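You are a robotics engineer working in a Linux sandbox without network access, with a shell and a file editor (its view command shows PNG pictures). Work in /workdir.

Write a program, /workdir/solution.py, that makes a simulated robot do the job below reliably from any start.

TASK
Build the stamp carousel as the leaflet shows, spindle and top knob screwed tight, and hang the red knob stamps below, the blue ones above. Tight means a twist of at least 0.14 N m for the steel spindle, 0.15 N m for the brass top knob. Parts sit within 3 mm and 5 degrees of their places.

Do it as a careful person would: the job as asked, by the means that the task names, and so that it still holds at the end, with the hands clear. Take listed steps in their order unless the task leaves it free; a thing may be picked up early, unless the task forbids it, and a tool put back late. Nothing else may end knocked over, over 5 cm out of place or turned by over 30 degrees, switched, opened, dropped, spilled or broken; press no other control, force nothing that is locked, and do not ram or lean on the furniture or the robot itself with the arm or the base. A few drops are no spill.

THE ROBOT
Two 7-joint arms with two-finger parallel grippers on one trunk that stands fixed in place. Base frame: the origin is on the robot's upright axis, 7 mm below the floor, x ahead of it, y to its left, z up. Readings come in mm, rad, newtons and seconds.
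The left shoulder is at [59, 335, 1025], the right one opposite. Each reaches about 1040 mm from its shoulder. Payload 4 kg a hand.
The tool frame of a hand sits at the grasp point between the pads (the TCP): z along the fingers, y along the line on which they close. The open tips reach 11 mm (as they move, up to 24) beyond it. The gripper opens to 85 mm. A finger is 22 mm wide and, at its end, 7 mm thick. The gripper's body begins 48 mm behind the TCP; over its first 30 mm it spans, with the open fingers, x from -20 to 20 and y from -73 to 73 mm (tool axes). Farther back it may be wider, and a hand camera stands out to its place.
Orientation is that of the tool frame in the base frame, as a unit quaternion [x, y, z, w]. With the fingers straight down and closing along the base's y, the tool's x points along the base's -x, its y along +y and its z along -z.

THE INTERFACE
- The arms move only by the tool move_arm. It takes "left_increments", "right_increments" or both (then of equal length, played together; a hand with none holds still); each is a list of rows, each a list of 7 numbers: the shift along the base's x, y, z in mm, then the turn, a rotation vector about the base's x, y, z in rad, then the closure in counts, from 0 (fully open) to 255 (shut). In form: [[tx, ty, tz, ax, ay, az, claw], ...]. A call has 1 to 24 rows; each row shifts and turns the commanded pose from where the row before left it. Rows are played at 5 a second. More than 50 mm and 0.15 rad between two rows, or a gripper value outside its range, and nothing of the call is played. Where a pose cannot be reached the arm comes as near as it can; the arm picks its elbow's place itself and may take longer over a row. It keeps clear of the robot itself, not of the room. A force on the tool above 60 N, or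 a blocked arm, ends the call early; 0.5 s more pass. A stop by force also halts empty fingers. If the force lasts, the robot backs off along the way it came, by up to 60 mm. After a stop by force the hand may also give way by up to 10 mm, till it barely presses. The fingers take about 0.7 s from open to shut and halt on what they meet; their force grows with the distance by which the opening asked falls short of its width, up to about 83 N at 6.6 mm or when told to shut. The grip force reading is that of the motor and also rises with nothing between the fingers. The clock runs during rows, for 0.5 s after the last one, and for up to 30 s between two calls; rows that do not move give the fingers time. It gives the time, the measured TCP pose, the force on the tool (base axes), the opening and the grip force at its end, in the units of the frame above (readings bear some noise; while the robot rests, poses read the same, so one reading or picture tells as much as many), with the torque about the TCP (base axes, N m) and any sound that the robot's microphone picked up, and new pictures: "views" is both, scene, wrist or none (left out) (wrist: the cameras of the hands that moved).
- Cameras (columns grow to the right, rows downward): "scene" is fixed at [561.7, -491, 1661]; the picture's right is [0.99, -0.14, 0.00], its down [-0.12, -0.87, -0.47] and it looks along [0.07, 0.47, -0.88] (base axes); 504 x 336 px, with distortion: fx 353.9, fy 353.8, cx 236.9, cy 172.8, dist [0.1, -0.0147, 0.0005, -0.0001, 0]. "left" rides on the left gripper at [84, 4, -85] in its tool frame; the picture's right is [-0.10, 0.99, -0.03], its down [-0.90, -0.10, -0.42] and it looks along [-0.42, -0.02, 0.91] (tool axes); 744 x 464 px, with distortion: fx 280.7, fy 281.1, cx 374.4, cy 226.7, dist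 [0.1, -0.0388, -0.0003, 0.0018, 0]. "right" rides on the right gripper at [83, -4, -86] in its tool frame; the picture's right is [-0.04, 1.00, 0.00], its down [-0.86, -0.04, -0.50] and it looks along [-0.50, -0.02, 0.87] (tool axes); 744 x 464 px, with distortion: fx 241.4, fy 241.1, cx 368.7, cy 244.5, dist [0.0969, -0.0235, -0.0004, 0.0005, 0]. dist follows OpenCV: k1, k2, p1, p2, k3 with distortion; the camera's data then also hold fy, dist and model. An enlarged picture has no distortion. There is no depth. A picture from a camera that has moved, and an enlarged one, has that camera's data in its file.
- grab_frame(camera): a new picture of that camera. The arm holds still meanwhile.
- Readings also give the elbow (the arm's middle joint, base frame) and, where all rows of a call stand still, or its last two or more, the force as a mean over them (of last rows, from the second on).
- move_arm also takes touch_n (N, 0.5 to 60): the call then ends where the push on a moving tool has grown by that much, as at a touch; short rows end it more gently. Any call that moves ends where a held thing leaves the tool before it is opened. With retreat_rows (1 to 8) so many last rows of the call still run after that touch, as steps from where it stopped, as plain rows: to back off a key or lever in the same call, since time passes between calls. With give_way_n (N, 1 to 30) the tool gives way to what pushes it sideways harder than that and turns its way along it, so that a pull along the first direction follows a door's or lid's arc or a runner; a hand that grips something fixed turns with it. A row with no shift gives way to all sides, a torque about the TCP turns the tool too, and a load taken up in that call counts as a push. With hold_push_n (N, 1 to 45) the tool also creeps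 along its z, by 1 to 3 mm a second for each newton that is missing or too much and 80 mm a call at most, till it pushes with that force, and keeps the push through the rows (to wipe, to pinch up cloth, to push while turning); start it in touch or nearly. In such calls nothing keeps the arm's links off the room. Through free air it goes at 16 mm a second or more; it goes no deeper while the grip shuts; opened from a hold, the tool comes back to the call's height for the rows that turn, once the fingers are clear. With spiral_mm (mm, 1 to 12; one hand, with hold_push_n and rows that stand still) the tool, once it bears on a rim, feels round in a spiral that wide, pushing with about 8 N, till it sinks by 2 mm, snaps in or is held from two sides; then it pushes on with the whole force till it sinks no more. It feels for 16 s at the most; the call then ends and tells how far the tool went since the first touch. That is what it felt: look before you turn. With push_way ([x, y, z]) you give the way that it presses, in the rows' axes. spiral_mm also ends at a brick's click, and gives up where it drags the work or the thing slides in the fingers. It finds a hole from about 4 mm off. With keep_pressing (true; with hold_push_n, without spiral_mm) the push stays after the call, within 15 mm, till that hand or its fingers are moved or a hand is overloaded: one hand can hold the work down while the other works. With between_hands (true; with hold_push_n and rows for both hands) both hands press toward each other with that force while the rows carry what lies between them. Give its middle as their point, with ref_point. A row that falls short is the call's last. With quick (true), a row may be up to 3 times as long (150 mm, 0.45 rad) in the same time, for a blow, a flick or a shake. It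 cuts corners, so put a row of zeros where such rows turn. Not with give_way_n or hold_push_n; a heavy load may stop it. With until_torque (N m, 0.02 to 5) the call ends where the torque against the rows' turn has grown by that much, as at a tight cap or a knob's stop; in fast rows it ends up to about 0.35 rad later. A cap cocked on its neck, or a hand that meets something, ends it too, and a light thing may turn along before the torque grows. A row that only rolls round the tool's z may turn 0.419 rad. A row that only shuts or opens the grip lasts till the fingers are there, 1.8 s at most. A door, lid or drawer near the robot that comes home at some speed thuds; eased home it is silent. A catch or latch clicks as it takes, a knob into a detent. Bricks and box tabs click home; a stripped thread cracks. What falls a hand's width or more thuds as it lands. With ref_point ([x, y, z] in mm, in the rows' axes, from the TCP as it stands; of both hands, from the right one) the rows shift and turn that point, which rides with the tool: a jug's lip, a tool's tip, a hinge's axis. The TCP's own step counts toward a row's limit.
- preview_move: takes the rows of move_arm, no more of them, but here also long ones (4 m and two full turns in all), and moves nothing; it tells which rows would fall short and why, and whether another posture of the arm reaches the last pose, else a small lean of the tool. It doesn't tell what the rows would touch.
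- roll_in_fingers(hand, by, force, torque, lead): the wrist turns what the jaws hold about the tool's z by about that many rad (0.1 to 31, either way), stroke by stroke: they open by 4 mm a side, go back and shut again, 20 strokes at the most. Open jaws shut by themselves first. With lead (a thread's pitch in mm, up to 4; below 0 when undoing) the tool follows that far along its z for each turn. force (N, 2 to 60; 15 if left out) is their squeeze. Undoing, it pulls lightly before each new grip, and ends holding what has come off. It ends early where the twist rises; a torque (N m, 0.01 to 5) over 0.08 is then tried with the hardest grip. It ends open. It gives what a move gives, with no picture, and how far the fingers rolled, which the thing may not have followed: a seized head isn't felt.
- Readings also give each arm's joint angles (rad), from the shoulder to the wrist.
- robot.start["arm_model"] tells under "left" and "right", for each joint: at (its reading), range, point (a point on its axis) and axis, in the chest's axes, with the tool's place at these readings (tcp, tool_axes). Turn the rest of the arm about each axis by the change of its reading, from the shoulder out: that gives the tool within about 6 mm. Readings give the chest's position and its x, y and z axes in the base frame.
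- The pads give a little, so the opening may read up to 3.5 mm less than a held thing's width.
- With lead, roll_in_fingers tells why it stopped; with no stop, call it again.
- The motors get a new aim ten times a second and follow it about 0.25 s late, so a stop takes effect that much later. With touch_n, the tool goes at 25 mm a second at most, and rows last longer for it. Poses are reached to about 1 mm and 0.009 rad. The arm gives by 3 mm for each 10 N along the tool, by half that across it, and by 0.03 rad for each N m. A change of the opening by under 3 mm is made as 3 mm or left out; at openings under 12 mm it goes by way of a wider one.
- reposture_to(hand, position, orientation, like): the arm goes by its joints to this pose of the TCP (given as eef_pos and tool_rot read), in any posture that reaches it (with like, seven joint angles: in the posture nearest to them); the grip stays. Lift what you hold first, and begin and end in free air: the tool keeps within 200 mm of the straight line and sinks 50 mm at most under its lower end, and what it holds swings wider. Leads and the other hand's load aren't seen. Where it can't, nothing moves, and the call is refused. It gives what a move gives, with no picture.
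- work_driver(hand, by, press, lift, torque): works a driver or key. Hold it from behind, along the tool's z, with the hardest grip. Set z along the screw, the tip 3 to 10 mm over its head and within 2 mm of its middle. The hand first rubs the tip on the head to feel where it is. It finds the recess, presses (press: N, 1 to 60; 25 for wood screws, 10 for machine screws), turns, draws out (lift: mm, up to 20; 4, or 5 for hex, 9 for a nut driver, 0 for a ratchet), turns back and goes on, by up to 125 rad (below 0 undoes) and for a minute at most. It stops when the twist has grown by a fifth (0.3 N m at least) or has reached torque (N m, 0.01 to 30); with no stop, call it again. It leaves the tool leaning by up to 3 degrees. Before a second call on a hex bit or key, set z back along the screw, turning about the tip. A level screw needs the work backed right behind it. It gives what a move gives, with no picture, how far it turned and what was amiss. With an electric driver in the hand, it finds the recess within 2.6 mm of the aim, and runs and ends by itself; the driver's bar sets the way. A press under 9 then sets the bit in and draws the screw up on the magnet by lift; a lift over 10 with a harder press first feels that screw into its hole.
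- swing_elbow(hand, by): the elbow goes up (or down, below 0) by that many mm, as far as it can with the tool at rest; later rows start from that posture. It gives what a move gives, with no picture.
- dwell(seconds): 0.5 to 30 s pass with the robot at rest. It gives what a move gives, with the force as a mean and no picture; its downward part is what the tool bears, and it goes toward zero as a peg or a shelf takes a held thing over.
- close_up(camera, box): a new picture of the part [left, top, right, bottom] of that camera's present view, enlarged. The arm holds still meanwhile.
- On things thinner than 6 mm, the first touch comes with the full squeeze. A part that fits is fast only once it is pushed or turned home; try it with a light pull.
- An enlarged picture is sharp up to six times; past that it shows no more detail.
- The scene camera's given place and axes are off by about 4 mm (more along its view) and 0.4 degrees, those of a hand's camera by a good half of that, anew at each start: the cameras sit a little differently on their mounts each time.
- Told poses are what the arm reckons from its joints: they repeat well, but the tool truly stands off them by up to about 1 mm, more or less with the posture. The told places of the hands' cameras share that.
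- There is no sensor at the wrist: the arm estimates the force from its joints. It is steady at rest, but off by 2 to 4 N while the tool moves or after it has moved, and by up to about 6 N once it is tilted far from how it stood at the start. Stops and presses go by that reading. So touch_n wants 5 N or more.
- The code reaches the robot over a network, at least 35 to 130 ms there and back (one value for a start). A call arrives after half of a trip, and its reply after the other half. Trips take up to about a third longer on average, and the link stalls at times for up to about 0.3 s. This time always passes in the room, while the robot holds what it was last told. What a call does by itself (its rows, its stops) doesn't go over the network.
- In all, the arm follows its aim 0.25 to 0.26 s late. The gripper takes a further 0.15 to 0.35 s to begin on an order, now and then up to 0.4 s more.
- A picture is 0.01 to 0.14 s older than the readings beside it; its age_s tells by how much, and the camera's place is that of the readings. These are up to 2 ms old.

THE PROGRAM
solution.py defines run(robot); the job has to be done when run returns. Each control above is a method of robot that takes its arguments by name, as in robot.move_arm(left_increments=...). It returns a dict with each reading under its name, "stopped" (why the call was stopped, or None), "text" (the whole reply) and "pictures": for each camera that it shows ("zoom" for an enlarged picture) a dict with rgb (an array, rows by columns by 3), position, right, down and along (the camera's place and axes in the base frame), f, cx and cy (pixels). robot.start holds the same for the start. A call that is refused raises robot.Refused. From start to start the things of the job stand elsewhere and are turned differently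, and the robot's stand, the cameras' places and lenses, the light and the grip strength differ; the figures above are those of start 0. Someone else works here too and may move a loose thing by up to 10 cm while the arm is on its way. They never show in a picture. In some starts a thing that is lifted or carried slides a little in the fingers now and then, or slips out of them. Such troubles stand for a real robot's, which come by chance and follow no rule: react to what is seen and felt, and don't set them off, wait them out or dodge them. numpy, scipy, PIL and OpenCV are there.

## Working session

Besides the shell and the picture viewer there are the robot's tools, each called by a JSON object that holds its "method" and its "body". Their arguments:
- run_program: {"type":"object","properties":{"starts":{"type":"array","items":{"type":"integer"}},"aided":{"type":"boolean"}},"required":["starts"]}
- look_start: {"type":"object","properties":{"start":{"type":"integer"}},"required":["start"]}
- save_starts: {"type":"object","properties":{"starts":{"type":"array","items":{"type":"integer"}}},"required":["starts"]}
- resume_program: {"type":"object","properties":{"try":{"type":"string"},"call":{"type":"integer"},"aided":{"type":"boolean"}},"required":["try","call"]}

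Start 0 reads:
time_s: 0.0
left_eef_pos: [504.7, 202.3, 1013.5]
left_tool_rot: [0.0, 1.0, 0.0, 0.001]
left_ft_force: [0.0, 0.0, 0.0]
left_torque: [0.0, 0.0, 0.0]
left_grip_width: 85.3
left_gripper_force: 0.1
left_joint angles: [-0.211, 0.506, -0.782, 1.45, 0.36, 1.332, 2.548]
left_elbow: [253.9, 379.1, 1395.0]
right_eef_pos: [409.7, -209.1, 1087.1]
right_tool_rot: [0.0, 1.0, 0.0, 0.0]
right_ft_force: [0.0, 0.0, 0.0]
right_torque: [0.0, 0.0, 0.0]
right_grip_width: 85.3
right_gripper_force: 0.0
right_joint angles: [-0.522, 0.304, -1.134, 1.55, 0.276, 1.464, 2.515]
right_elbow: [159.9, -397.9, 1428.0]
chest position: [-0.1, 0.1, 1024.6]
chest axes: [[1.0, 0.0, 0.0], [0.0, 1.0, 0.0], [0.0, 0.0, 1.0]]
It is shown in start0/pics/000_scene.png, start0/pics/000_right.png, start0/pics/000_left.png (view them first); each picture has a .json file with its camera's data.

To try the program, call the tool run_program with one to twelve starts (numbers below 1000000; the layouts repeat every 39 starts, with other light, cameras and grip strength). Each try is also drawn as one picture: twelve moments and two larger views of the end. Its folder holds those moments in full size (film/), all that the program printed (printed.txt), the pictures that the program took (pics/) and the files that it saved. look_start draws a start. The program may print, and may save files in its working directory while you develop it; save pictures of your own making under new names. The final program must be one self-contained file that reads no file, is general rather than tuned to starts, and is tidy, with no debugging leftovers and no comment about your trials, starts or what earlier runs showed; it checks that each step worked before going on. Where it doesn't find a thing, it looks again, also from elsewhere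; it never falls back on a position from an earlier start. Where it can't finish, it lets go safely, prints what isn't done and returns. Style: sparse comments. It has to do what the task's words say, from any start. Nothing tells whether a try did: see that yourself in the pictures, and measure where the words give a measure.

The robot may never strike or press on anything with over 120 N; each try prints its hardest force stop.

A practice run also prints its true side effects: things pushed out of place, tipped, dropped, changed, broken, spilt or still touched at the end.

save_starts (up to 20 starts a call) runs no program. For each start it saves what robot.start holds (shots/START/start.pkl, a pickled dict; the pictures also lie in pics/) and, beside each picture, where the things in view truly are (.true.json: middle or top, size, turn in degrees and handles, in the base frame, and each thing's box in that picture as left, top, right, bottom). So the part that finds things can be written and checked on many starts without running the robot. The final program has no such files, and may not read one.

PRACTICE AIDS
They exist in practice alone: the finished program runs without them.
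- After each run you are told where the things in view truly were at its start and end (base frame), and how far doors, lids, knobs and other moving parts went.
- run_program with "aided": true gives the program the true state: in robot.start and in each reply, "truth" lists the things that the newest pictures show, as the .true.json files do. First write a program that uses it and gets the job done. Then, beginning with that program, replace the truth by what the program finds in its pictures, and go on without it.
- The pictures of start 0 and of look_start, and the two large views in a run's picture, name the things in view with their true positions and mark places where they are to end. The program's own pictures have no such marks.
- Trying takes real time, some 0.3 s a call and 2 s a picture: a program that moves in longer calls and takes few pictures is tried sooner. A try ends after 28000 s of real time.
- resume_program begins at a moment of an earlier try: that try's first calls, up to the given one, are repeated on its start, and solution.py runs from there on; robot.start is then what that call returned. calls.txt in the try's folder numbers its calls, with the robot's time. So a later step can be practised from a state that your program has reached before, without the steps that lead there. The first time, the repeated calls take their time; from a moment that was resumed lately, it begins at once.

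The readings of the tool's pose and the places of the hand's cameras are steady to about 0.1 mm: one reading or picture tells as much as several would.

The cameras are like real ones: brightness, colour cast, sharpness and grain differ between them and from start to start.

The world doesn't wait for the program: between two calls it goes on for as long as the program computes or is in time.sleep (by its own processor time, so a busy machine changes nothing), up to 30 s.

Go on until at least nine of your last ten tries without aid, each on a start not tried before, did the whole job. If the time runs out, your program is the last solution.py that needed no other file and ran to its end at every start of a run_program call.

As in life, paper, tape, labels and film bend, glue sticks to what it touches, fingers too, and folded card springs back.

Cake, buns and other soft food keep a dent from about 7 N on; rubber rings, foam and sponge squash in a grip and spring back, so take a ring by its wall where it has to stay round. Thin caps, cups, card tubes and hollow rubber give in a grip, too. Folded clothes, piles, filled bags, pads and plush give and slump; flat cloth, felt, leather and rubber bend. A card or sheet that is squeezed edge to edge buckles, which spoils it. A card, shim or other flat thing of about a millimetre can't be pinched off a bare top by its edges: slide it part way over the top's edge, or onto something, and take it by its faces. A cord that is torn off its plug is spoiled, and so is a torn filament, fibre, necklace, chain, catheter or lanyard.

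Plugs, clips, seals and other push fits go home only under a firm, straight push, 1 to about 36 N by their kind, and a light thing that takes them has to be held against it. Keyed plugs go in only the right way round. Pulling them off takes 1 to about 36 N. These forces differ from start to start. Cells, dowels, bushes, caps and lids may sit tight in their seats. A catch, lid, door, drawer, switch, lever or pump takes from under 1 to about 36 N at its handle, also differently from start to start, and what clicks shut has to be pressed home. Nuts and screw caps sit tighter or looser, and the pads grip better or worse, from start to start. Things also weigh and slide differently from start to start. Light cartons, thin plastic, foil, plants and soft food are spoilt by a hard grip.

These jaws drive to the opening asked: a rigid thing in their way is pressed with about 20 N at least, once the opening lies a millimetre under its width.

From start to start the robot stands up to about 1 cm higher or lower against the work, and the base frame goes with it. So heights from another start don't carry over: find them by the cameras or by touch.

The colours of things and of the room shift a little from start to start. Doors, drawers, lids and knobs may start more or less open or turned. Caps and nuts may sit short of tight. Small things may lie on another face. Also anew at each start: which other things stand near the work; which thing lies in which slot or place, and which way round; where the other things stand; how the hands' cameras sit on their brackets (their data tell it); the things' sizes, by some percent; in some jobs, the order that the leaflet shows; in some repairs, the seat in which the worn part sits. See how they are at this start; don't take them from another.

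```bash
cd /workdir; ls -laR . | head -50; cat start0/pics/*.json; nproc; free -g; python3 -c "import cv2,scipy,numpy;print(cv2.__version__,scipy.__version__,numpy.__version__)"
```

```text
.:
total 16
drwxr-xr-x  4 agent agent 4096 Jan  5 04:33 .
drwxr-xr-x 22 root  root  4096 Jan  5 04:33 ..
drwxr-xr-x  2 agent agent 4096 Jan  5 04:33 pics
drwxr-xr-x  3 agent agent 4096 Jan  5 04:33 start0

./pics:
total 8
drwxr-xr-x 2 agent agent 4096 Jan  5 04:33 .
drwxr-xr-x 4 agent agent 4096 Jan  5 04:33 ..

./start0:
total 12
drwxr-xr-x 3 agent agent 4096 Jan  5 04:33 .
drwxr-xr-x 4 agent agent 4096 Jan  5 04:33 ..
drwxr-xr-x 2 agent agent 4096 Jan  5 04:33 pics

./start0/pics:
total 1236
drwxr-xr-x 2 agent agent   4096 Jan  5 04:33 .
drwxr-xr-x 3 agent agent   4096 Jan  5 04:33 ..
-rw-r--r-- 1 agent agent    270 Jan  1  1970 000_left.json
-rw-r--r-- 1 agent agent 454581 Jan  1  1970 000_left.png
-rw-r--r-- 1 agent agent    277 Jan  1  1970 000_right.json
-rw-r--r-- 1 agent agent 525325 Jan  1  1970 000_right.png
-rw-r--r-- 1 agent agent    271 Jan  1  1970 000_scene.json
-rw-r--r-- 1 agent agent 258709 Jan  1  1970 000_scene.png
{"position": [419.7, 206.7, 1098.5], "right": [0.1014, 0.9945, 0.0287], "down": [0.9018, -0.104, 0.4193], "along": [0.42, -0.0167, -0.9074], "f": 280.7, "cx": 374.4, "cy": 226.7, "fy": 281.1, "dist": [0.1, -0.0388, -0.0003, 0.0018, 0], "model": "radial", "age_s": 0.107}{"position": [327.5, -211.8, 1173.6], "right": [0.0452, 0.999, -0.0021], "down": [0.8649, -0.0381, 0.5006], "along": [0.5001, -0.0243, -0.8657], "f": 241.4, "cx": 368.7, "cy": 244.5, "fy": 241.1, "dist": [0.0969, -0.0235, -0.0004, 0.0005, 0], "model": "radial", "age_s": 0.088}{"position": [561.7, -491.0, 1661.0], "right": [0.9901, -0.1407, 0.0], "down": [-0.1238, -0.8714, -0.4747], "along":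 [0.0668, 0.47, -0.8801], "f": 353.9, "cx": 236.9, "cy": 172.8, "fy": 353.8, "dist": [0.1, -0.0147, 0.0005, -0.0001, 0], "model": "radial", "age_s": 0.106}2
               total        used        free      shared  buff/cache   available
Mem:               3           0           3           0           0           3
Swap:              0           0           0
4.12.0 1.16.1 2.3.5
```

View /workdir/start0/pics/000_scene.png

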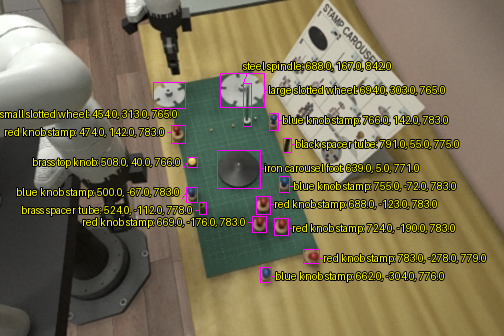

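View /workdir/start0/pics/000_right.png

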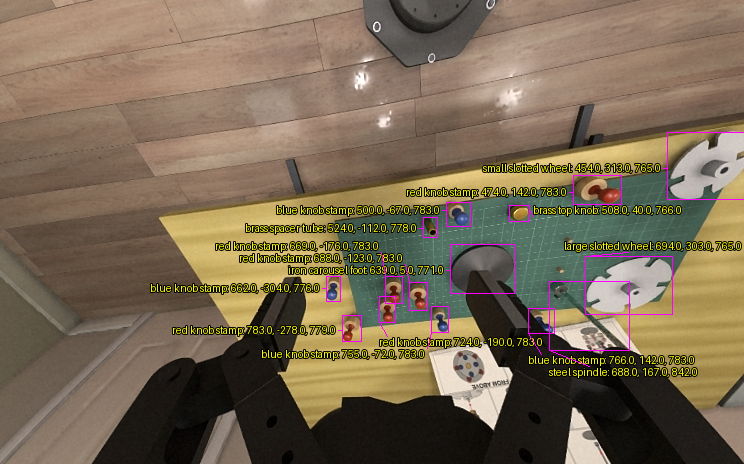

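View /workdir/start0/pics/000_left.png

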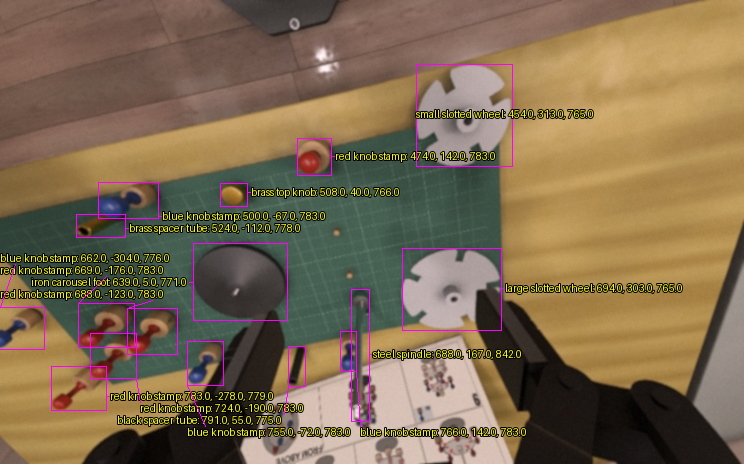

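{"method": "save_starts", "body": {"starts": [0,1,2,3,4,5,6,7,8,9,10,11,12,13,14,15,16,17,18,19]}}

```text
shots/0: start.pkl, pics/000_scene.true.json, pics/000_right.true.json, pics/000_left.true.json
shots/1: start.pkl, pics/000_scene.true.json, pics/000_right.true.json, pics/000_left.true.json
shots/2: start.pkl, pics/000_scene.true.json, pics/000_right.true.json, pics/000_left.true.json
shots/3: start.pkl, pics/000_scene.true.json, pics/000_right.true.json, pics/000_left.true.json
shots/4: start.pkl, pics/000_scene.true.json, pics/000_right.true.json, pics/000_left.true.json
shots/5: start.pkl, pics/000_scene.true.json, pics/000_right.true.json, pics/000_left.true.json
shots/6: start.pkl, pics/000_scene.true.json, pics/000_right.true.json, pics/000_left.true.json
shots/7: start.pkl, pics/000_scene.true.json, pics/000_right.true.json, pics/000_left.true.json
shots/8: start.pkl, pics/000_scene.true.json, pics/000_right.true.json, pics/000_left.true.json
shots/9: start.pkl, pics/000_scene.true.json, pics/000_right.true.json, pics/000_left.true.json
shots/10: start.pkl, pics/000_scene.true.json, pics/000_right.true.json, pics/000_left.true.json
shots/11: start.pkl, pics/000_scene.true.json, pics/000_right.true.json, pics/000_left.true.json
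shots/12: start.pkl, pics/000_scene.true.json, pics/000_right.true.json, pics/000_left.true.json
shots/13: start.pkl, pics/000_scene.true.json, pics/000_right.true.json, pics/000_left.true.json
shots/14: start.pkl, pics/000_scene.true.json, pics/000_right.true.json, pics/000_left.true.json
shots/15: start.pkl, pics/000_scene.true.json, pics/000_right.true.json, pics/000_left.true.json
shots/16: start.pkl, pics/000_scene.true.json, pics/000_right.true.json, pics/000_left.true.json
shots/17: start.pkl, pics/000_scene.true.json, pics/000_right.true.json, pics/000_left.true.json
shots/18: start.pkl, pics/000_scene.true.json, pics/000_right.true.json, pics/000_left.true.json
shots/19: start.pkl, pics/000_scene.true.json, pics/000_right.true.json, pics/000_left.true.json
```

```bash
cd /workdir; ls -R shots/0; cat shots/0/pics/*scene.true.json; python3 -c "
import pickle
d=pickle.load(open('shots/0/start.pkl','rb'))
for k,v in d.items():
    if k!='pictures': print(k,v)
print({k:{a:(b if a!='rgb' else b.shape) for a,b in v.items()} for k,v in d['pictures'].items()})
"
```

```text
shots/0:
pics
start.pkl

shots/0/pics:
000_left.json
000_left.png
000_left.true.json
000_right.json
000_right.png
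000_right.true.json
000_scene.json
000_scene.png
000_scene.true.json
{"time_s": 0.0, "things": [{"name": "iron carousel foot", "centre": [639.0, 5.0, 771.0], "size": [122.0, 122.0, 33.0], "yaw": 92.0, "tilt": 0, "foot_top_z": [754.0, 787.0], "box": [217, 150, 260, 188]}, {"name": "brass spacer tube", "centre": [524.0, -112.0, 778.0], "size": [15.0, 15.0, 48.0], "yaw": -167.0, "tilt": 0, "foot_top_z": [754.0, 802.0], "box": [199, 202, 206, 214]}, {"name": "large slotted wheel", "centre": [694.0, 303.0, 765.0], "size": [144.0, 144.0, 22.0], "yaw": -49.0, "tilt": 0, "foot_top_z": [754.0, 776.0], "box": [220, 73, 264, 107]}, {"name": "red knob stamp", "centre": [474.0, 142.0, 783.0], "size": [35.0, 35.0, 58.0], "yaw": -109.0, "tilt": 0, "foot_top_z": [754.0, 812.0], "box": [171, 125, 185, 143]}, {"name": "red knob stamp", "centre": [688.0, -123.0, 783.0], "size": [35.0, 35.0, 58.0], "yaw": -168.0, "tilt": 0, "foot_top_z": [754.0, 812.0], "box": [256, 196, 270, 214]}, {"name": "red knob stamp", "centre": [783.0, -278.0, 779.0], "size": [35.0, 35.0, 58.0], "yaw": 163.0, "tilt": 15, "foot_top_z": [745.0, 813.0], "box": [303, 249, 319, 263]}, {"name": "red knob stamp", "centre": [724.0, -190.0, 783.0], "size": [35.0, 35.0, 58.0], "yaw": -144.0, "tilt": 0, "foot_top_z": [754.0, 812.0], "box": [274, 218, 288, 235]}, {"name": "red knob stamp", "centre": [669.0, -176.0, 783.0], "size": [35.0, 35.0, 58.0], "yaw": 22.0, "tilt": 0, "foot_top_z": [754.0, 812.0], "box": [252, 216, 266, 232]}, {"name": "black spacer tube", "centre": [791.0, 55.0, 775.0], "size": [15.0, 15.0, 57.0], "yaw": 89.0, "tilt": 0, "foot_top_z": [747.0, 804.0], "box": [283, 138, 291, 152]}, {"name": "small slotted wheel", "centre": [454.0, 313.0, 765.0], "size": [102.0, 102.0, 22.0], "yaw": 116.0, "tilt": 0, "foot_top_z":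 [754.0, 776.0], "box": [153, 82, 185, 108]}, {"name": "blue knob stamp", "centre": [755.0, -72.0, 783.0], "size": [26.0, 26.0, 58.0], "yaw": 117.0, "tilt": 0, "foot_top_z": [754.0, 812.0], "box": [279, 176, 289, 192]}, {"name": "blue knob stamp", "centre": [500.0, -67.0, 783.0], "size": [26.0, 26.0, 58.0], "yaw": -105.0, "tilt": 0, "foot_top_z": [754.0, 812.0], "box": [186, 187, 197, 202]}, {"name": "blue knob stamp", "centre": [662.0, -304.0, 776.0], "size": [26.0, 26.0, 58.0], "yaw": 13.0, "tilt": 0, "foot_top_z": [747.0, 805.0], "box": [260, 267, 271, 282]}, {"name": "blue knob stamp", "centre": [766.0, 142.0, 783.0], "size": [26.0, 26.0, 58.0], "yaw": -145.0, "tilt": 0, "foot_top_z": [754.0, 812.0], "box": [269, 113, 278, 130]}, {"name": "steel spindle", "centre": [688.0, 167.0, 842.0], "size": [24.0, 24.0, 176.0], "yaw": 166.0, "tilt": 0, "foot_top_z": [754.0, 930.0], "box": [243, 83, 251, 126]}, {"name": "brass top knob", "centre": [508.0, 40.0, 766.0], "size": [26.0, 26.0, 24.0], "yaw": 169.0, "tilt": 0, "foot_top_z": [754.0, 778.0], "box": [187, 157, 197, 167]}]}stopped None
text time_s: 0.0
left_eef_pos: [504.7, 202.3, 1013.5]
left_tool_rot: [0.0, 1.0, 0.0, 0.001]
left_ft_force: [0.0, 0.0, 0.0]
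left_torque: [0.0, 0.0, 0.0]
left_grip_width: 85.3
left_gripper_force: 0.1
left_joint angles: [-0.211, 0.506, -0.782, 1.45, 0.36, 1.332, 2.548]
left_elbow: [253.9, 379.1, 1395.0]
right_eef_pos: [409.7, -209.1, 1087.1]
right_tool_rot: [0.0, 1.0, 0.0, 0.0]
right_ft_force: [0.0, 0.0, 0.0]
right_torque: [0.0, 0.0, 0.0]
right_grip_width: 85.3
right_gripper_force: 0.0
right_joint angles: [-0.522, 0.304, -1.134, 1.55, 0.276, 1.464, 2.515]
right_elbow: [159.9, -397.9, 1428.0]
chest position: [-0.1, 0.1, 1024.6]
chest axes: [[1.0, 0.0, 0.0], [0.0, 1.0, 0.0], [0.0, 0.0, 1.0]]
time_s 0.0
left_eef_pos [504.7, 202.3, 1013.5]
left_tool_rot [0.0, 1.0, 0.0, 0.001]
left_ft_force [0.0, 0.0, 0.0]
left_torque [0.0, 0.0, 0.0]
left_grip_width 85.3
left_gripper_force 0.1
left_joint angles [-0.211, 0.506, -0.782, 1.45, 0.36, 1.332, 2.548]
left_elbow [253.9, 379.1, 1395.0]
right_eef_pos [409.7, -209.1, 1087.1]
right_tool_rot [0.0, 1.0, 0.0, 0.0]
right_ft_force [0.0, 0.0, 0.0]
right_torque [0.0, 0.0, 0.0]
right_grip_width 85.3
right_gripper_force 0.0
right_joint angles [-0.522, 0.304, -1.134, 1.55, 0.276, 1.464, 2.515]
right_elbow [159.9, -397.9, 1428.0]
chest position [-0.1, 0.1, 1024.6]
chest axes [[1.0, 0.0, 0.0], [0.0, 1.0, 0.0], [0.0, 0.0, 1.0]]
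arm_model {'left': {'at': [-0.21066, 0.50632, -0.78261, 1.45002, 0.35954, 1.33151, 2.54748], 'range': [[-3.05433, 3.05433], [-2.19911, 2.19911], [-3.05433, 3.05433], [0.03491, 2.53073], [-3.05433, 3.05433], [-2.04204, 2.04204], [-3.05433, 3.05433]], 'point': [[60.0, 330.0, -128.4], [58.9, 335.3, 0.0], [157.3, 362.8, 184.0], [254.2, 378.9, 370.2], [419.2, 260.3, 323.1], [504.4, 202.6, 298.1], [504.4, 202.4, 130.7]], 'axis': [[0.0, 0.0, -1.0], [-0.209, 0.9779, 0.0], [0.4742, 0.1014, 0.8746], [0.4548, 0.8223, -0.3419], [0.8055, -0.5436, -0.236], [0.5594, 0.8289, 0.0], [0.0009, -0.0007, -1.0]], 'slides': [False, False, False, False, False, False, False], 'tcp': [504.6, 202.3, -11.4], 'tool_axes': [[-1.0, -0.0005, -0.0009], [-0.0005, 1.0, -0.0007], [0.0009, -0.0007, -1.0]]}, 'right': {'at': [-0.52116, 0.30316, -1.13429, 1.5495, 0.27524, 1.46363, 2.51572], 'range': [[-3.05433, 3.05433], [-2.19911, 2.19911], [-3.05433, 3.05433], [0.03491, 2.53073], [-3.05433, 3.05433], [-2.04204, 2.04204], [-3.05433, 3.05433]], 'point': [[60.0, -330.0, -128.4], [57.3, -334.7, 0.0], [108.6, -371.5, 200.8], [159.7, -397.7, 403.3], [324.3, -271.3, 382.9], [409.6, -209.5, 371.7], [409.6, -209.2, 204.2]], 'axis': [[0.0, 0.0, 1.0], [0.4978, 0.8673, 0.0], [-0.259, 0.1487, -0.9544], [-0.5397, 0.7972, 0.2706], [-0.8064, -0.5819, 0.106], [-0.5851, 0.811, 0.0004], [-0.0005, -0.0008, 1.0]], 'slides': [False, False, False, False, False, False, False], 'tcp': [409.7, -209.1, 62.2], 'tool_axes': [[-1.0, 0.0008, -0.0005], [0.0008, 1.0, 0.0008], [0.0005, 0.0008, -1.0]]}}
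{'scene': {'position': array([ 561.7, -491. , 1661. ]), 'right': array([ 0.9901, -0.1407,  0.    ]), 'down': array([-0.1238, -0.8714, -0.4747]), 'along': array([ 0.0668,  0.47  , -0.8801]), 'f': 353.9, 'cx': 236.9, 'cy': 172.8, 'fy': 353.8, 'dist': array([ 0.1   , -0.0147,  0.0005, -0.0001,  0.    ]), 'model': 'radial', 'age_s': 0.106, 'rgb': (336, 504, 3)}, 'right': {'position': array([ 327.5, -211.8, 1173.6]), 'right': array([ 0.0452,  0.999 , -0.0021]), 'down': array([ 0.8649, -0.0381,  0.5006]), 'along': array([ 0.5001, -0.0243, -0.8657]), 'f': 241.4, 'cx': 368.7, 'cy': 244.5, 'fy': 241.1, 'dist': array([ 0.0969, -0.0235, -0.0004,  0.0005,  0.    ]), 'model': 'radial', 'age_s': 0.088, 'rgb': (464, 744, 3)}, 'left': {'position': array([ 419.7,  206.7, 1098.5]), 'right': array([0.1014, 0.9945, 0.0287]), 'down': array([ 0.9018, -0.104 ,  0.4193]), 'along': array([ 0.42  , -0.0167, -0.9074]), 'f': 280.7, 'cx': 374.4, 'cy': 226.7, 'fy': 281.1, 'dist': array([ 0.1   , -0.0388, -0.0003,  0.0018,  0.    ]), 'model': 'radial', 'age_s': 0.107, 'rgb': (464, 744, 3)}}
```

{"method": "save_starts", "body": {"starts": [20,21,22,23,24,25,26,27,28,29,30,31,32,33,34,35,36,37,38,39]}}

```text
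shots/20: start.pkl, pics/000_scene.true.json, pics/000_right.true.json, pics/000_left.true.json
shots/21: start.pkl, pics/000_scene.true.json, pics/000_right.true.json, pics/000_left.true.json
shots/22: start.pkl, pics/000_scene.true.json, pics/000_right.true.json, pics/000_left.true.json
shots/23: start.pkl, pics/000_scene.true.json, pics/000_right.true.json, pics/000_left.true.json
shots/24: start.pkl, pics/000_scene.true.json, pics/000_right.true.json, pics/000_left.true.json
shots/25: start.pkl, pics/000_scene.true.json, pics/000_right.true.json, pics/000_left.true.json
shots/26: start.pkl, pics/000_scene.true.json, pics/000_right.true.json, pics/000_left.true.json
shots/27: start.pkl, pics/000_scene.true.json, pics/000_right.true.json, pics/000_left.true.json
shots/28: start.pkl, pics/000_scene.true.json, pics/000_right.true.json, pics/000_left.true.json
shots/29: start.pkl, pics/000_scene.true.json, pics/000_right.true.json, pics/000_left.true.json
shots/30: start.pkl, pics/000_scene.true.json, pics/000_right.true.json, pics/000_left.true.json
shots/31: start.pkl, pics/000_scene.true.json, pics/000_right.true.json, pics/000_left.true.json
shots/32: start.pkl, pics/000_scene.true.json, pics/000_right.true.json, pics/000_left.true.json
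shots/33: start.pkl, pics/000_scene.true.json, pics/000_right.true.json, pics/000_left.true.json
shots/34: start.pkl, pics/000_scene.true.json, pics/000_right.true.json, pics/000_left.true.json
shots/35: start.pkl, pics/000_scene.true.json, pics/000_right.true.json, pics/000_left.true.json
shots/36: start.pkl, pics/000_scene.true.json, pics/000_right.true.json, pics/000_left.true.json
shots/37: start.pkl, pics/000_scene.true.json, pics/000_right.true.json, pics/000_left.true.json
shots/38: start.pkl, pics/000_scene.true.json, pics/000_right.true.json, pics/000_left.true.json
shots/39: start.pkl, pics/000_scene.true.json, pics/000_right.true.json, pics/000_left.true.json
```

```bash
cd /workdir; mkdir -p dev my; cat > dev/mont.py <<'E'
import cv2,numpy as np,pickle
for k in range(0,40,12):
    ims=[]
    for s in range(k,k+12):
        if s<40:
            im=pickle.load(open(f'shots/{s}/start.pkl','rb'))['pictures']['scene']['rgb'][:,:,::-1].copy()
            print(s,im.shape)
            im=cv2.resize(im,(504,336))
        else: im=np.zeros((336,504,3),np.uint8)
        cv2.putText(im,str(s),(5,20),0,0.7,(0,255,255),2); ims.append(im)
    cv2.imwrite(f'my/m{k}.png',np.vstack([np.hstack(ims[i:i+3]) for i in range(0,12,3)]))
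E
python3 dev/mont.py | tr '\n' ' '
```

```text
0 (336, 504, 3) 1 (336, 504, 3) 2 (336, 504, 3) 3 (336, 504, 3) 4 (336, 504, 3) 5 (336, 504, 3) 6 (336, 504, 3) 7 (336, 504, 3) 8 (336, 504, 3) 9 (336, 504, 3) 10 (336, 504, 3) 11 (336, 504, 3) 12 (336, 504, 3) 13 (336, 504, 3) 14 (336, 504, 3) 15 (336, 504, 3) 16 (336, 504, 3) 17 (336, 504, 3) 18 (336, 504, 3) 19 (336, 504, 3) 20 (336, 504, 3) 21 (336, 504, 3) 22 (336, 504, 3) 23 (336, 504, 3) 24 (336, 504, 3) 25 (336, 504, 3) 26 (336, 504, 3) 27 (336, 504, 3) 28 (336, 504, 3) 29 (336, 504, 3) 30 (336, 504, 3) 31 (336, 504, 3) 32 (336, 504, 3) 33 (336, 504, 3) 34 (336, 504, 3) 35 (336, 504, 3) 36 (336, 504, 3) 37 (336, 504, 3) 38 (336, 504, 3) 39 (336, 504, 3) 
```

View /workdir/my/m0.png

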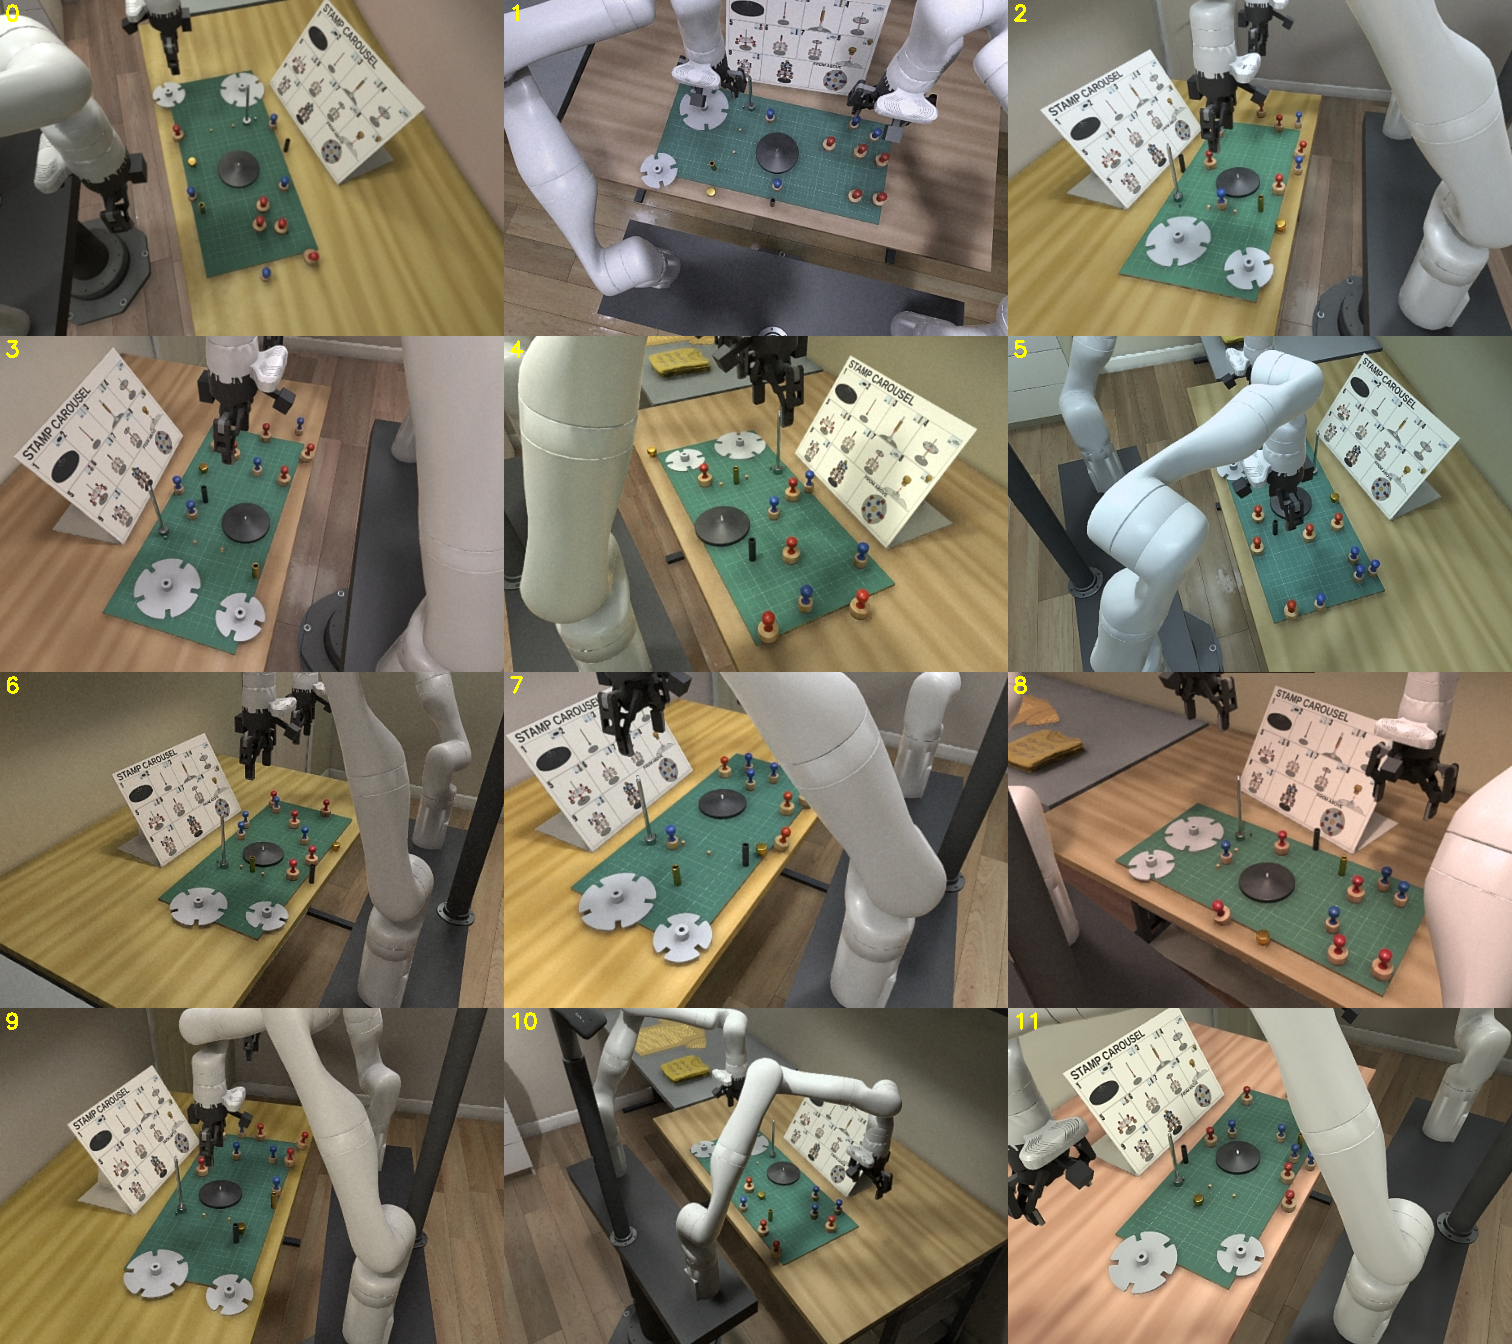

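View /workdir/my/m12.png

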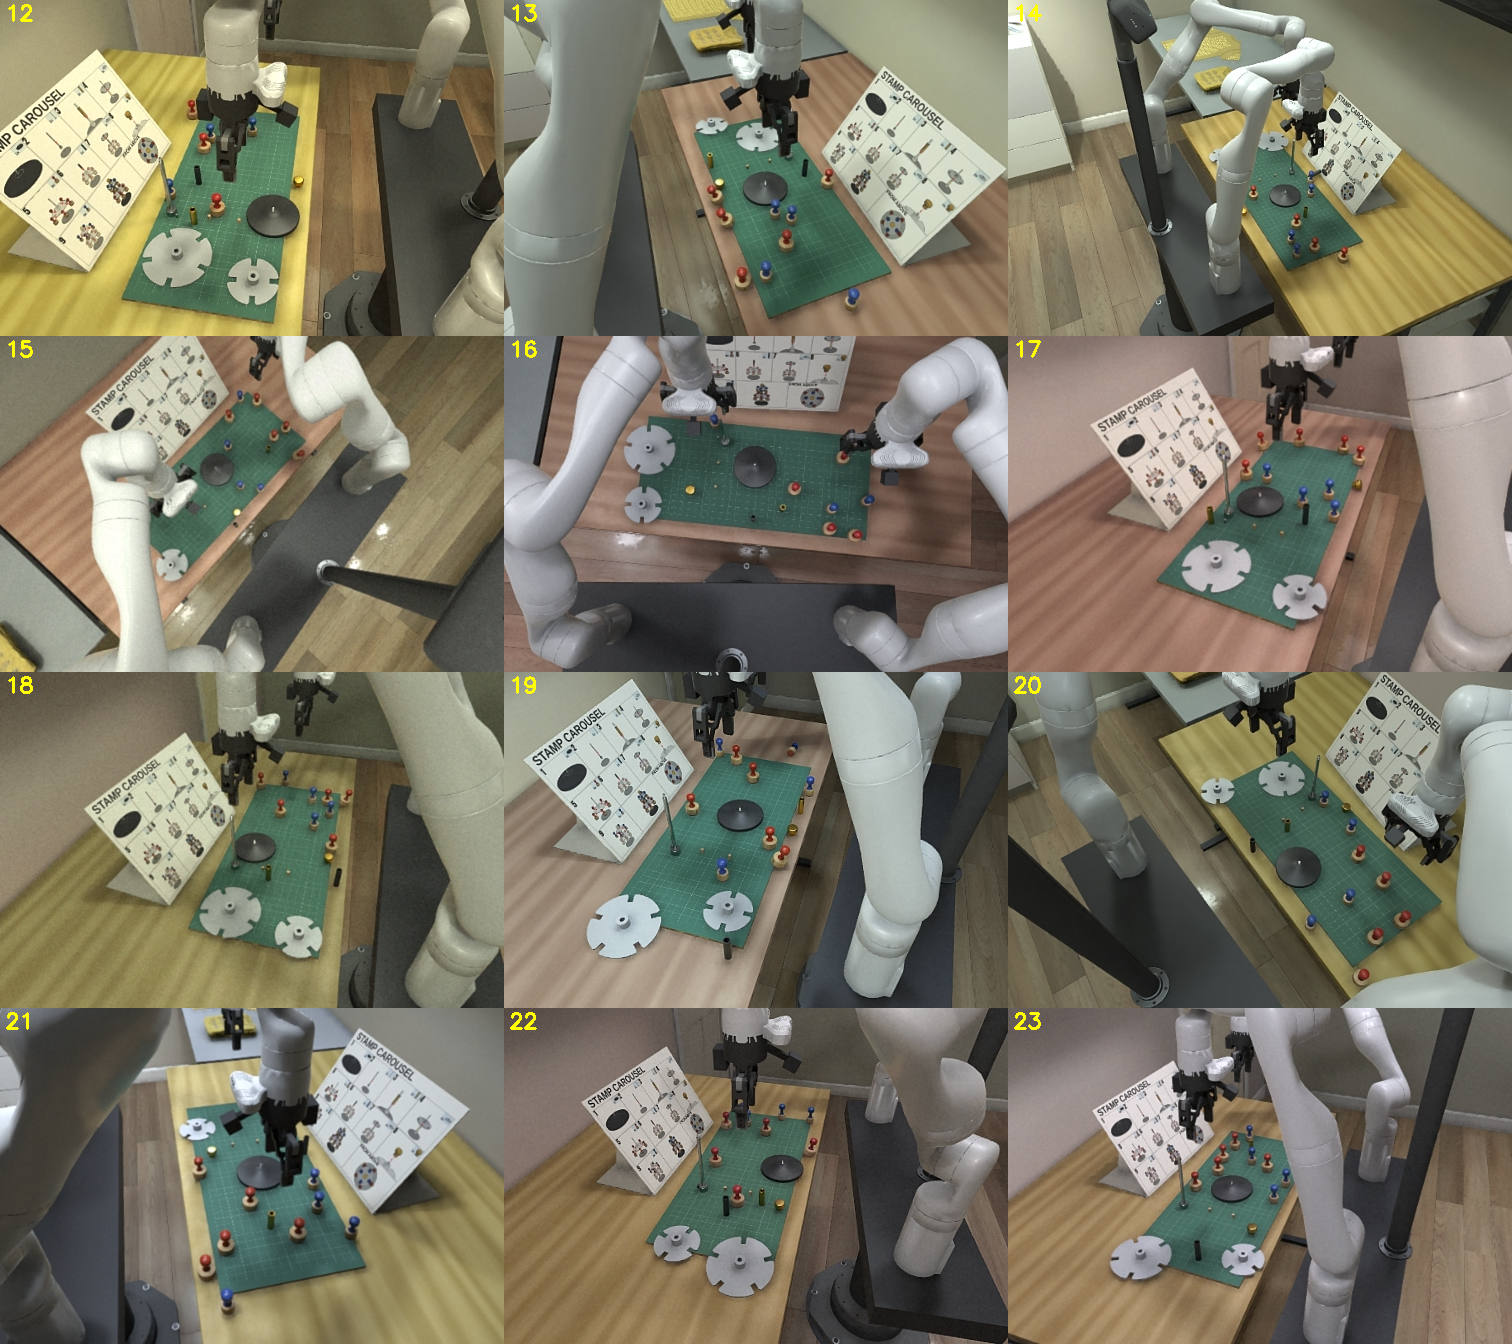

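```bash
cd /workdir; cat > dev/truth.py <<'E'
import json,pickle,numpy as np
def things(s):
    out=[]
    for c in ('scene','left','right'):
        for t in json.load(open(f'/workdir/shots/{s}/pics/000_{c}.true.json'))['things']:
            if not any(o['name']==t['name'] and o.get('centre')==t.get('centre') for o in out): out.append(t)
    return out
if __name__=='__main__':
    from collections import defaultdict
    D=defaultdict(list)
    for s in range(40):
        T=things(s)
        d=pickle.load(open(f'/workdir/shots/{s}/start.pkl','rb'))
        print(s,len(T),[ (t['name'],t['tilt']) for t in T if t.get('tilt')],d['left_eef_pos'],d['right_eef_pos'],d['pictures']['left']['f'],d['pictures']['right']['f'],d['pictures']['left']['rgb'].shape)
        for t in T: D[t['name']].append(t['centre']+t['size']+t['foot_top_z'])
    for k,v in D.items():
        v=np.array(v);print(k,len(v),v.min(0),v.max(0))
E
python3 dev/truth.py
```

```text
0 16 [('red knob stamp', 15)] [504.7, 202.3, 1013.5] [409.7, -209.1, 1087.1] 280.7 241.4 (464, 744, 3)
1 16 [] [474.3, 265.3, 1015.2] [451.1, -91.4, 1097.8] 283.1 267.2 (464, 744, 3)
2 16 [('red knob stamp', 14)] [502.0, 208.4, 1002.0] [514.5, -175.4, 1024.4] 259.4 304.2 (464, 744, 3)
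3 16 [('red knob stamp', 13)] [444.6, 117.4, 1076.2] [466.6, -277.7, 1015.4] 273.1 276.2 (464, 744, 3)
4 16 [] [518.1, 163.8, 1002.0] [420.2, -187.6, 1075.2] 265.8 286.8 (464, 744, 3)
5 16 [] [508.8, 189.2, 1023.0] [414.4, -200.1, 1092.9] 284.5 281.2 (464, 744, 3)
6 16 [] [442.8, 124.2, 1100.8] [478.7, -257.2, 1053.6] 269.6 296.5 (464, 744, 3)
7 16 [('red knob stamp', 16), ('red knob stamp', 12)] [490.0, 235.2, 1071.9] [496.7, -219.7, 985.9] 236.2 288.4 (464, 744, 3)
8 16 [('red knob stamp', 17)] [462.7, 284.4, 1070.9] [528.7, -123.6, 1004.4] 306.7 248.8 (464, 744, 3)
9 16 [('red knob stamp', 14), ('small slotted wheel', 6)] [456.1, 56.0, 981.2] [460.2, -426.0, 1050.0] 265.3 249.3 (464, 744, 3)
10 16 [('red knob stamp', 13)] [456.4, 55.1, 1019.4] [557.4, -473.3, 990.7] 284.9 233.8 (464, 744, 3)
11 16 [('large slotted wheel', 4)] [534.9, 529.5, 1024.3] [374.9, -32.2, 1060.1] 264.7 261.3 (464, 744, 3)
12 16 [('blue knob stamp', 93)] [495.3, 224.7, 1017.3] [493.8, -228.1, 1045.3] 264.9 293.9 (464, 744, 3)
13 16 [('red knob stamp', 20), ('red knob stamp', 18), ('small slotted wheel', 6)] [527.8, 261.0, 1040.3] [451.2, -87.1, 1061.7] 226.2 299.7 (464, 744, 3)
14 16 [('black spacer tube', 77)] [535.1, 94.3, 1018.8] [408.8, -211.0, 1100.6] 247.8 280.5 (464, 744, 3)
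15 16 [('red knob stamp', 16)] [445.3, 115.3, 1042.3] [511.8, -362.4, 990.9] 278.3 277.4 (464, 744, 3)
16 16 [] [541.0, 52.5, 1095.4] [451.9, -302.0, 1091.8] 289.7 256.6 (464, 744, 3)
17 16 [('red knob stamp', 16), ('brass top knob', 71)] [456.4, 52.5, 1006.0] [457.4, -294.4, 1056.0] 290.0 275.3 (464, 744, 3)
18 16 [('red knob stamp', 14)] [520.4, 155.4, 1015.4] [479.0, -257.5, 1002.4] 289.8 280.6 (464, 744, 3)
19 16 [('large slotted wheel', 5), ('red knob stamp', 19), ('blue knob stamp', 93)] [443.1, 122.5, 1054.5] [496.3, -220.6, 1010.7] 294.3 243.6 (464, 744, 3)
20 16 [] [424.6, 175.9, 1103.2] [518.1, -164.7, 1019.7] 260.5 240.9 (464, 744, 3)
21 16 [('large slotted wheel', 5)] [504.9, 201.3, 1034.2] [489.7, -236.3, 996.3] 257.2 279.0 (464, 744, 3)
22 16 [('large slotted wheel', 5), ('red knob stamp', 12)] [449.0, 306.7, 1076.5] [530.6, -118.9, 985.6] 272.1 275.2 (464, 744, 3)
23 16 [] [434.5, 150.4, 1096.7] [527.7, -338.9, 1018.5] 292.0 237.9 (464, 744, 3)
24 16 [('blue knob stamp', 93)] [482.2, 251.8, 1019.0] [492.5, -230.0, 1009.6] 256.4 288.2 (464, 744, 3)
25 16 [('red knob stamp', 15)] [523.5, 429.6, 1007.2] [457.9, -44.0, 1000.2] 288.2 234.6 (464, 744, 3)
26 16 [] [373.6, 42.9, 1042.6] [414.7, -351.8, 1073.5] 259.4 286.4 (464, 744, 3)
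27 16 [] [423.0, 180.2, 1081.1] [422.1, -183.6, 1077.9] 303.8 259.0 (464, 744, 3)
28 16 [('red knob stamp', 18)] [534.3, 395.2, 1001.5] [510.8, -185.3, 1039.8] 264.1 259.4 (464, 744, 3)
29 16 [('red knob stamp', 21)] [413.8, 201.1, 1079.2] [432.6, -156.9, 1078.6] 250.8 256.2 (464, 744, 3)
30 16 [] [435.6, 147.2, 1102.4] [509.8, -188.2, 998.4] 248.9 286.0 (464, 744, 3)
31 16 [] [497.0, 382.5, 1048.9] [450.4, -91.9, 1048.1] 246.2 286.9 (464, 744, 3)
32 16 [] [532.4, 330.2, 1031.4] [529.7, -122.4, 1013.6] 270.7 257.8 (464, 744, 3)
33 16 [] [423.5, 179.4, 1094.3] [436.0, -146.6, 1067.9] 245.9 259.0 (464, 744, 3)
34 16 [('large slotted wheel', 4), ('small slotted wheel', 5)] [537.0, 84.0, 984.4] [488.5, -412.9, 1023.5] 295.1 277.1 (464, 744, 3)
35 16 [] [534.4, 100.1, 1017.0] [506.6, -371.1, 1053.9] 277.7 273.5 (464, 744, 3)
36 16 [('red knob stamp', 13), ('blue knob stamp', 93)] [485.4, 244.7, 1023.1] [518.6, -161.9, 1014.8] 254.1 279.7 (464, 744, 3)
37 16 [('red knob stamp', 14)] [499.4, 215.4, 1046.5] [499.5, -215.8, 1007.7] 265.5 266.2 (464, 744, 3)
38 16 [('red knob stamp', 13), ('blue knob stamp', 93)] [503.0, 345.3, 1014.4] [443.4, -121.8, 1058.6] 282.0 273.6 (464, 744, 3)
39 16 [('red knob stamp', 15)] [517.3, 164.1, 1036.4] [506.1, -197.5, 1013.2] 272.3 230.6 (464, 744, 3)
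iron carousel foot 40 [354. -82. 756. 122. 122.  33. 739. 774.] [639. 141. 774. 132. 132.  36. 757. 792.]
brass spacer tube 40 [ 314. -273.  761.   15.   15.   48.  736.  786.] [650. 269. 782.  16.  16.  52. 757. 808.]
large slotted wheel 40 [448. 157. 750. 144. 144.  22. 733. 762.] [694. 455. 768. 155. 156.  24. 757. 782.]
red knob stamp 200 [ 243. -466.  763.   35.   35.   58.  730.  794.] [783. 268. 788.  38.  38.  63. 757. 819.]
black spacer tube 40 [ 278. -208.  763.   15.   15.   57.  736.  777.] [791. 443. 787.  16.  16.  62. 757. 818.]
small slotted wheel 40 [286. 208. 750. 102. 102.  22. 732. 762.] [608. 423. 768. 110. 110.  24. 757. 780.]
blue knob stamp 159 [ 234. -421.  747.   26.   26.   58.  728.  766.] [766. 216. 788.  28.  28.  63. 757. 819.]
steel spindle 40 [506.  16. 831.  24.  24. 176. 739. 919.] [688. 268. 851.  26.  26. 191. 757. 947.]
brass top knob 40 [ 239. -187.  743.   26.   26.   24.  724.  758.] [693. 296. 769.  28.  28.  26. 757. 782.]
green project board 1 [412.  57. 756. 693. 317.  21. 745. 766.] [412.  57. 756. 693. 317.  21. 745. 766.]
```

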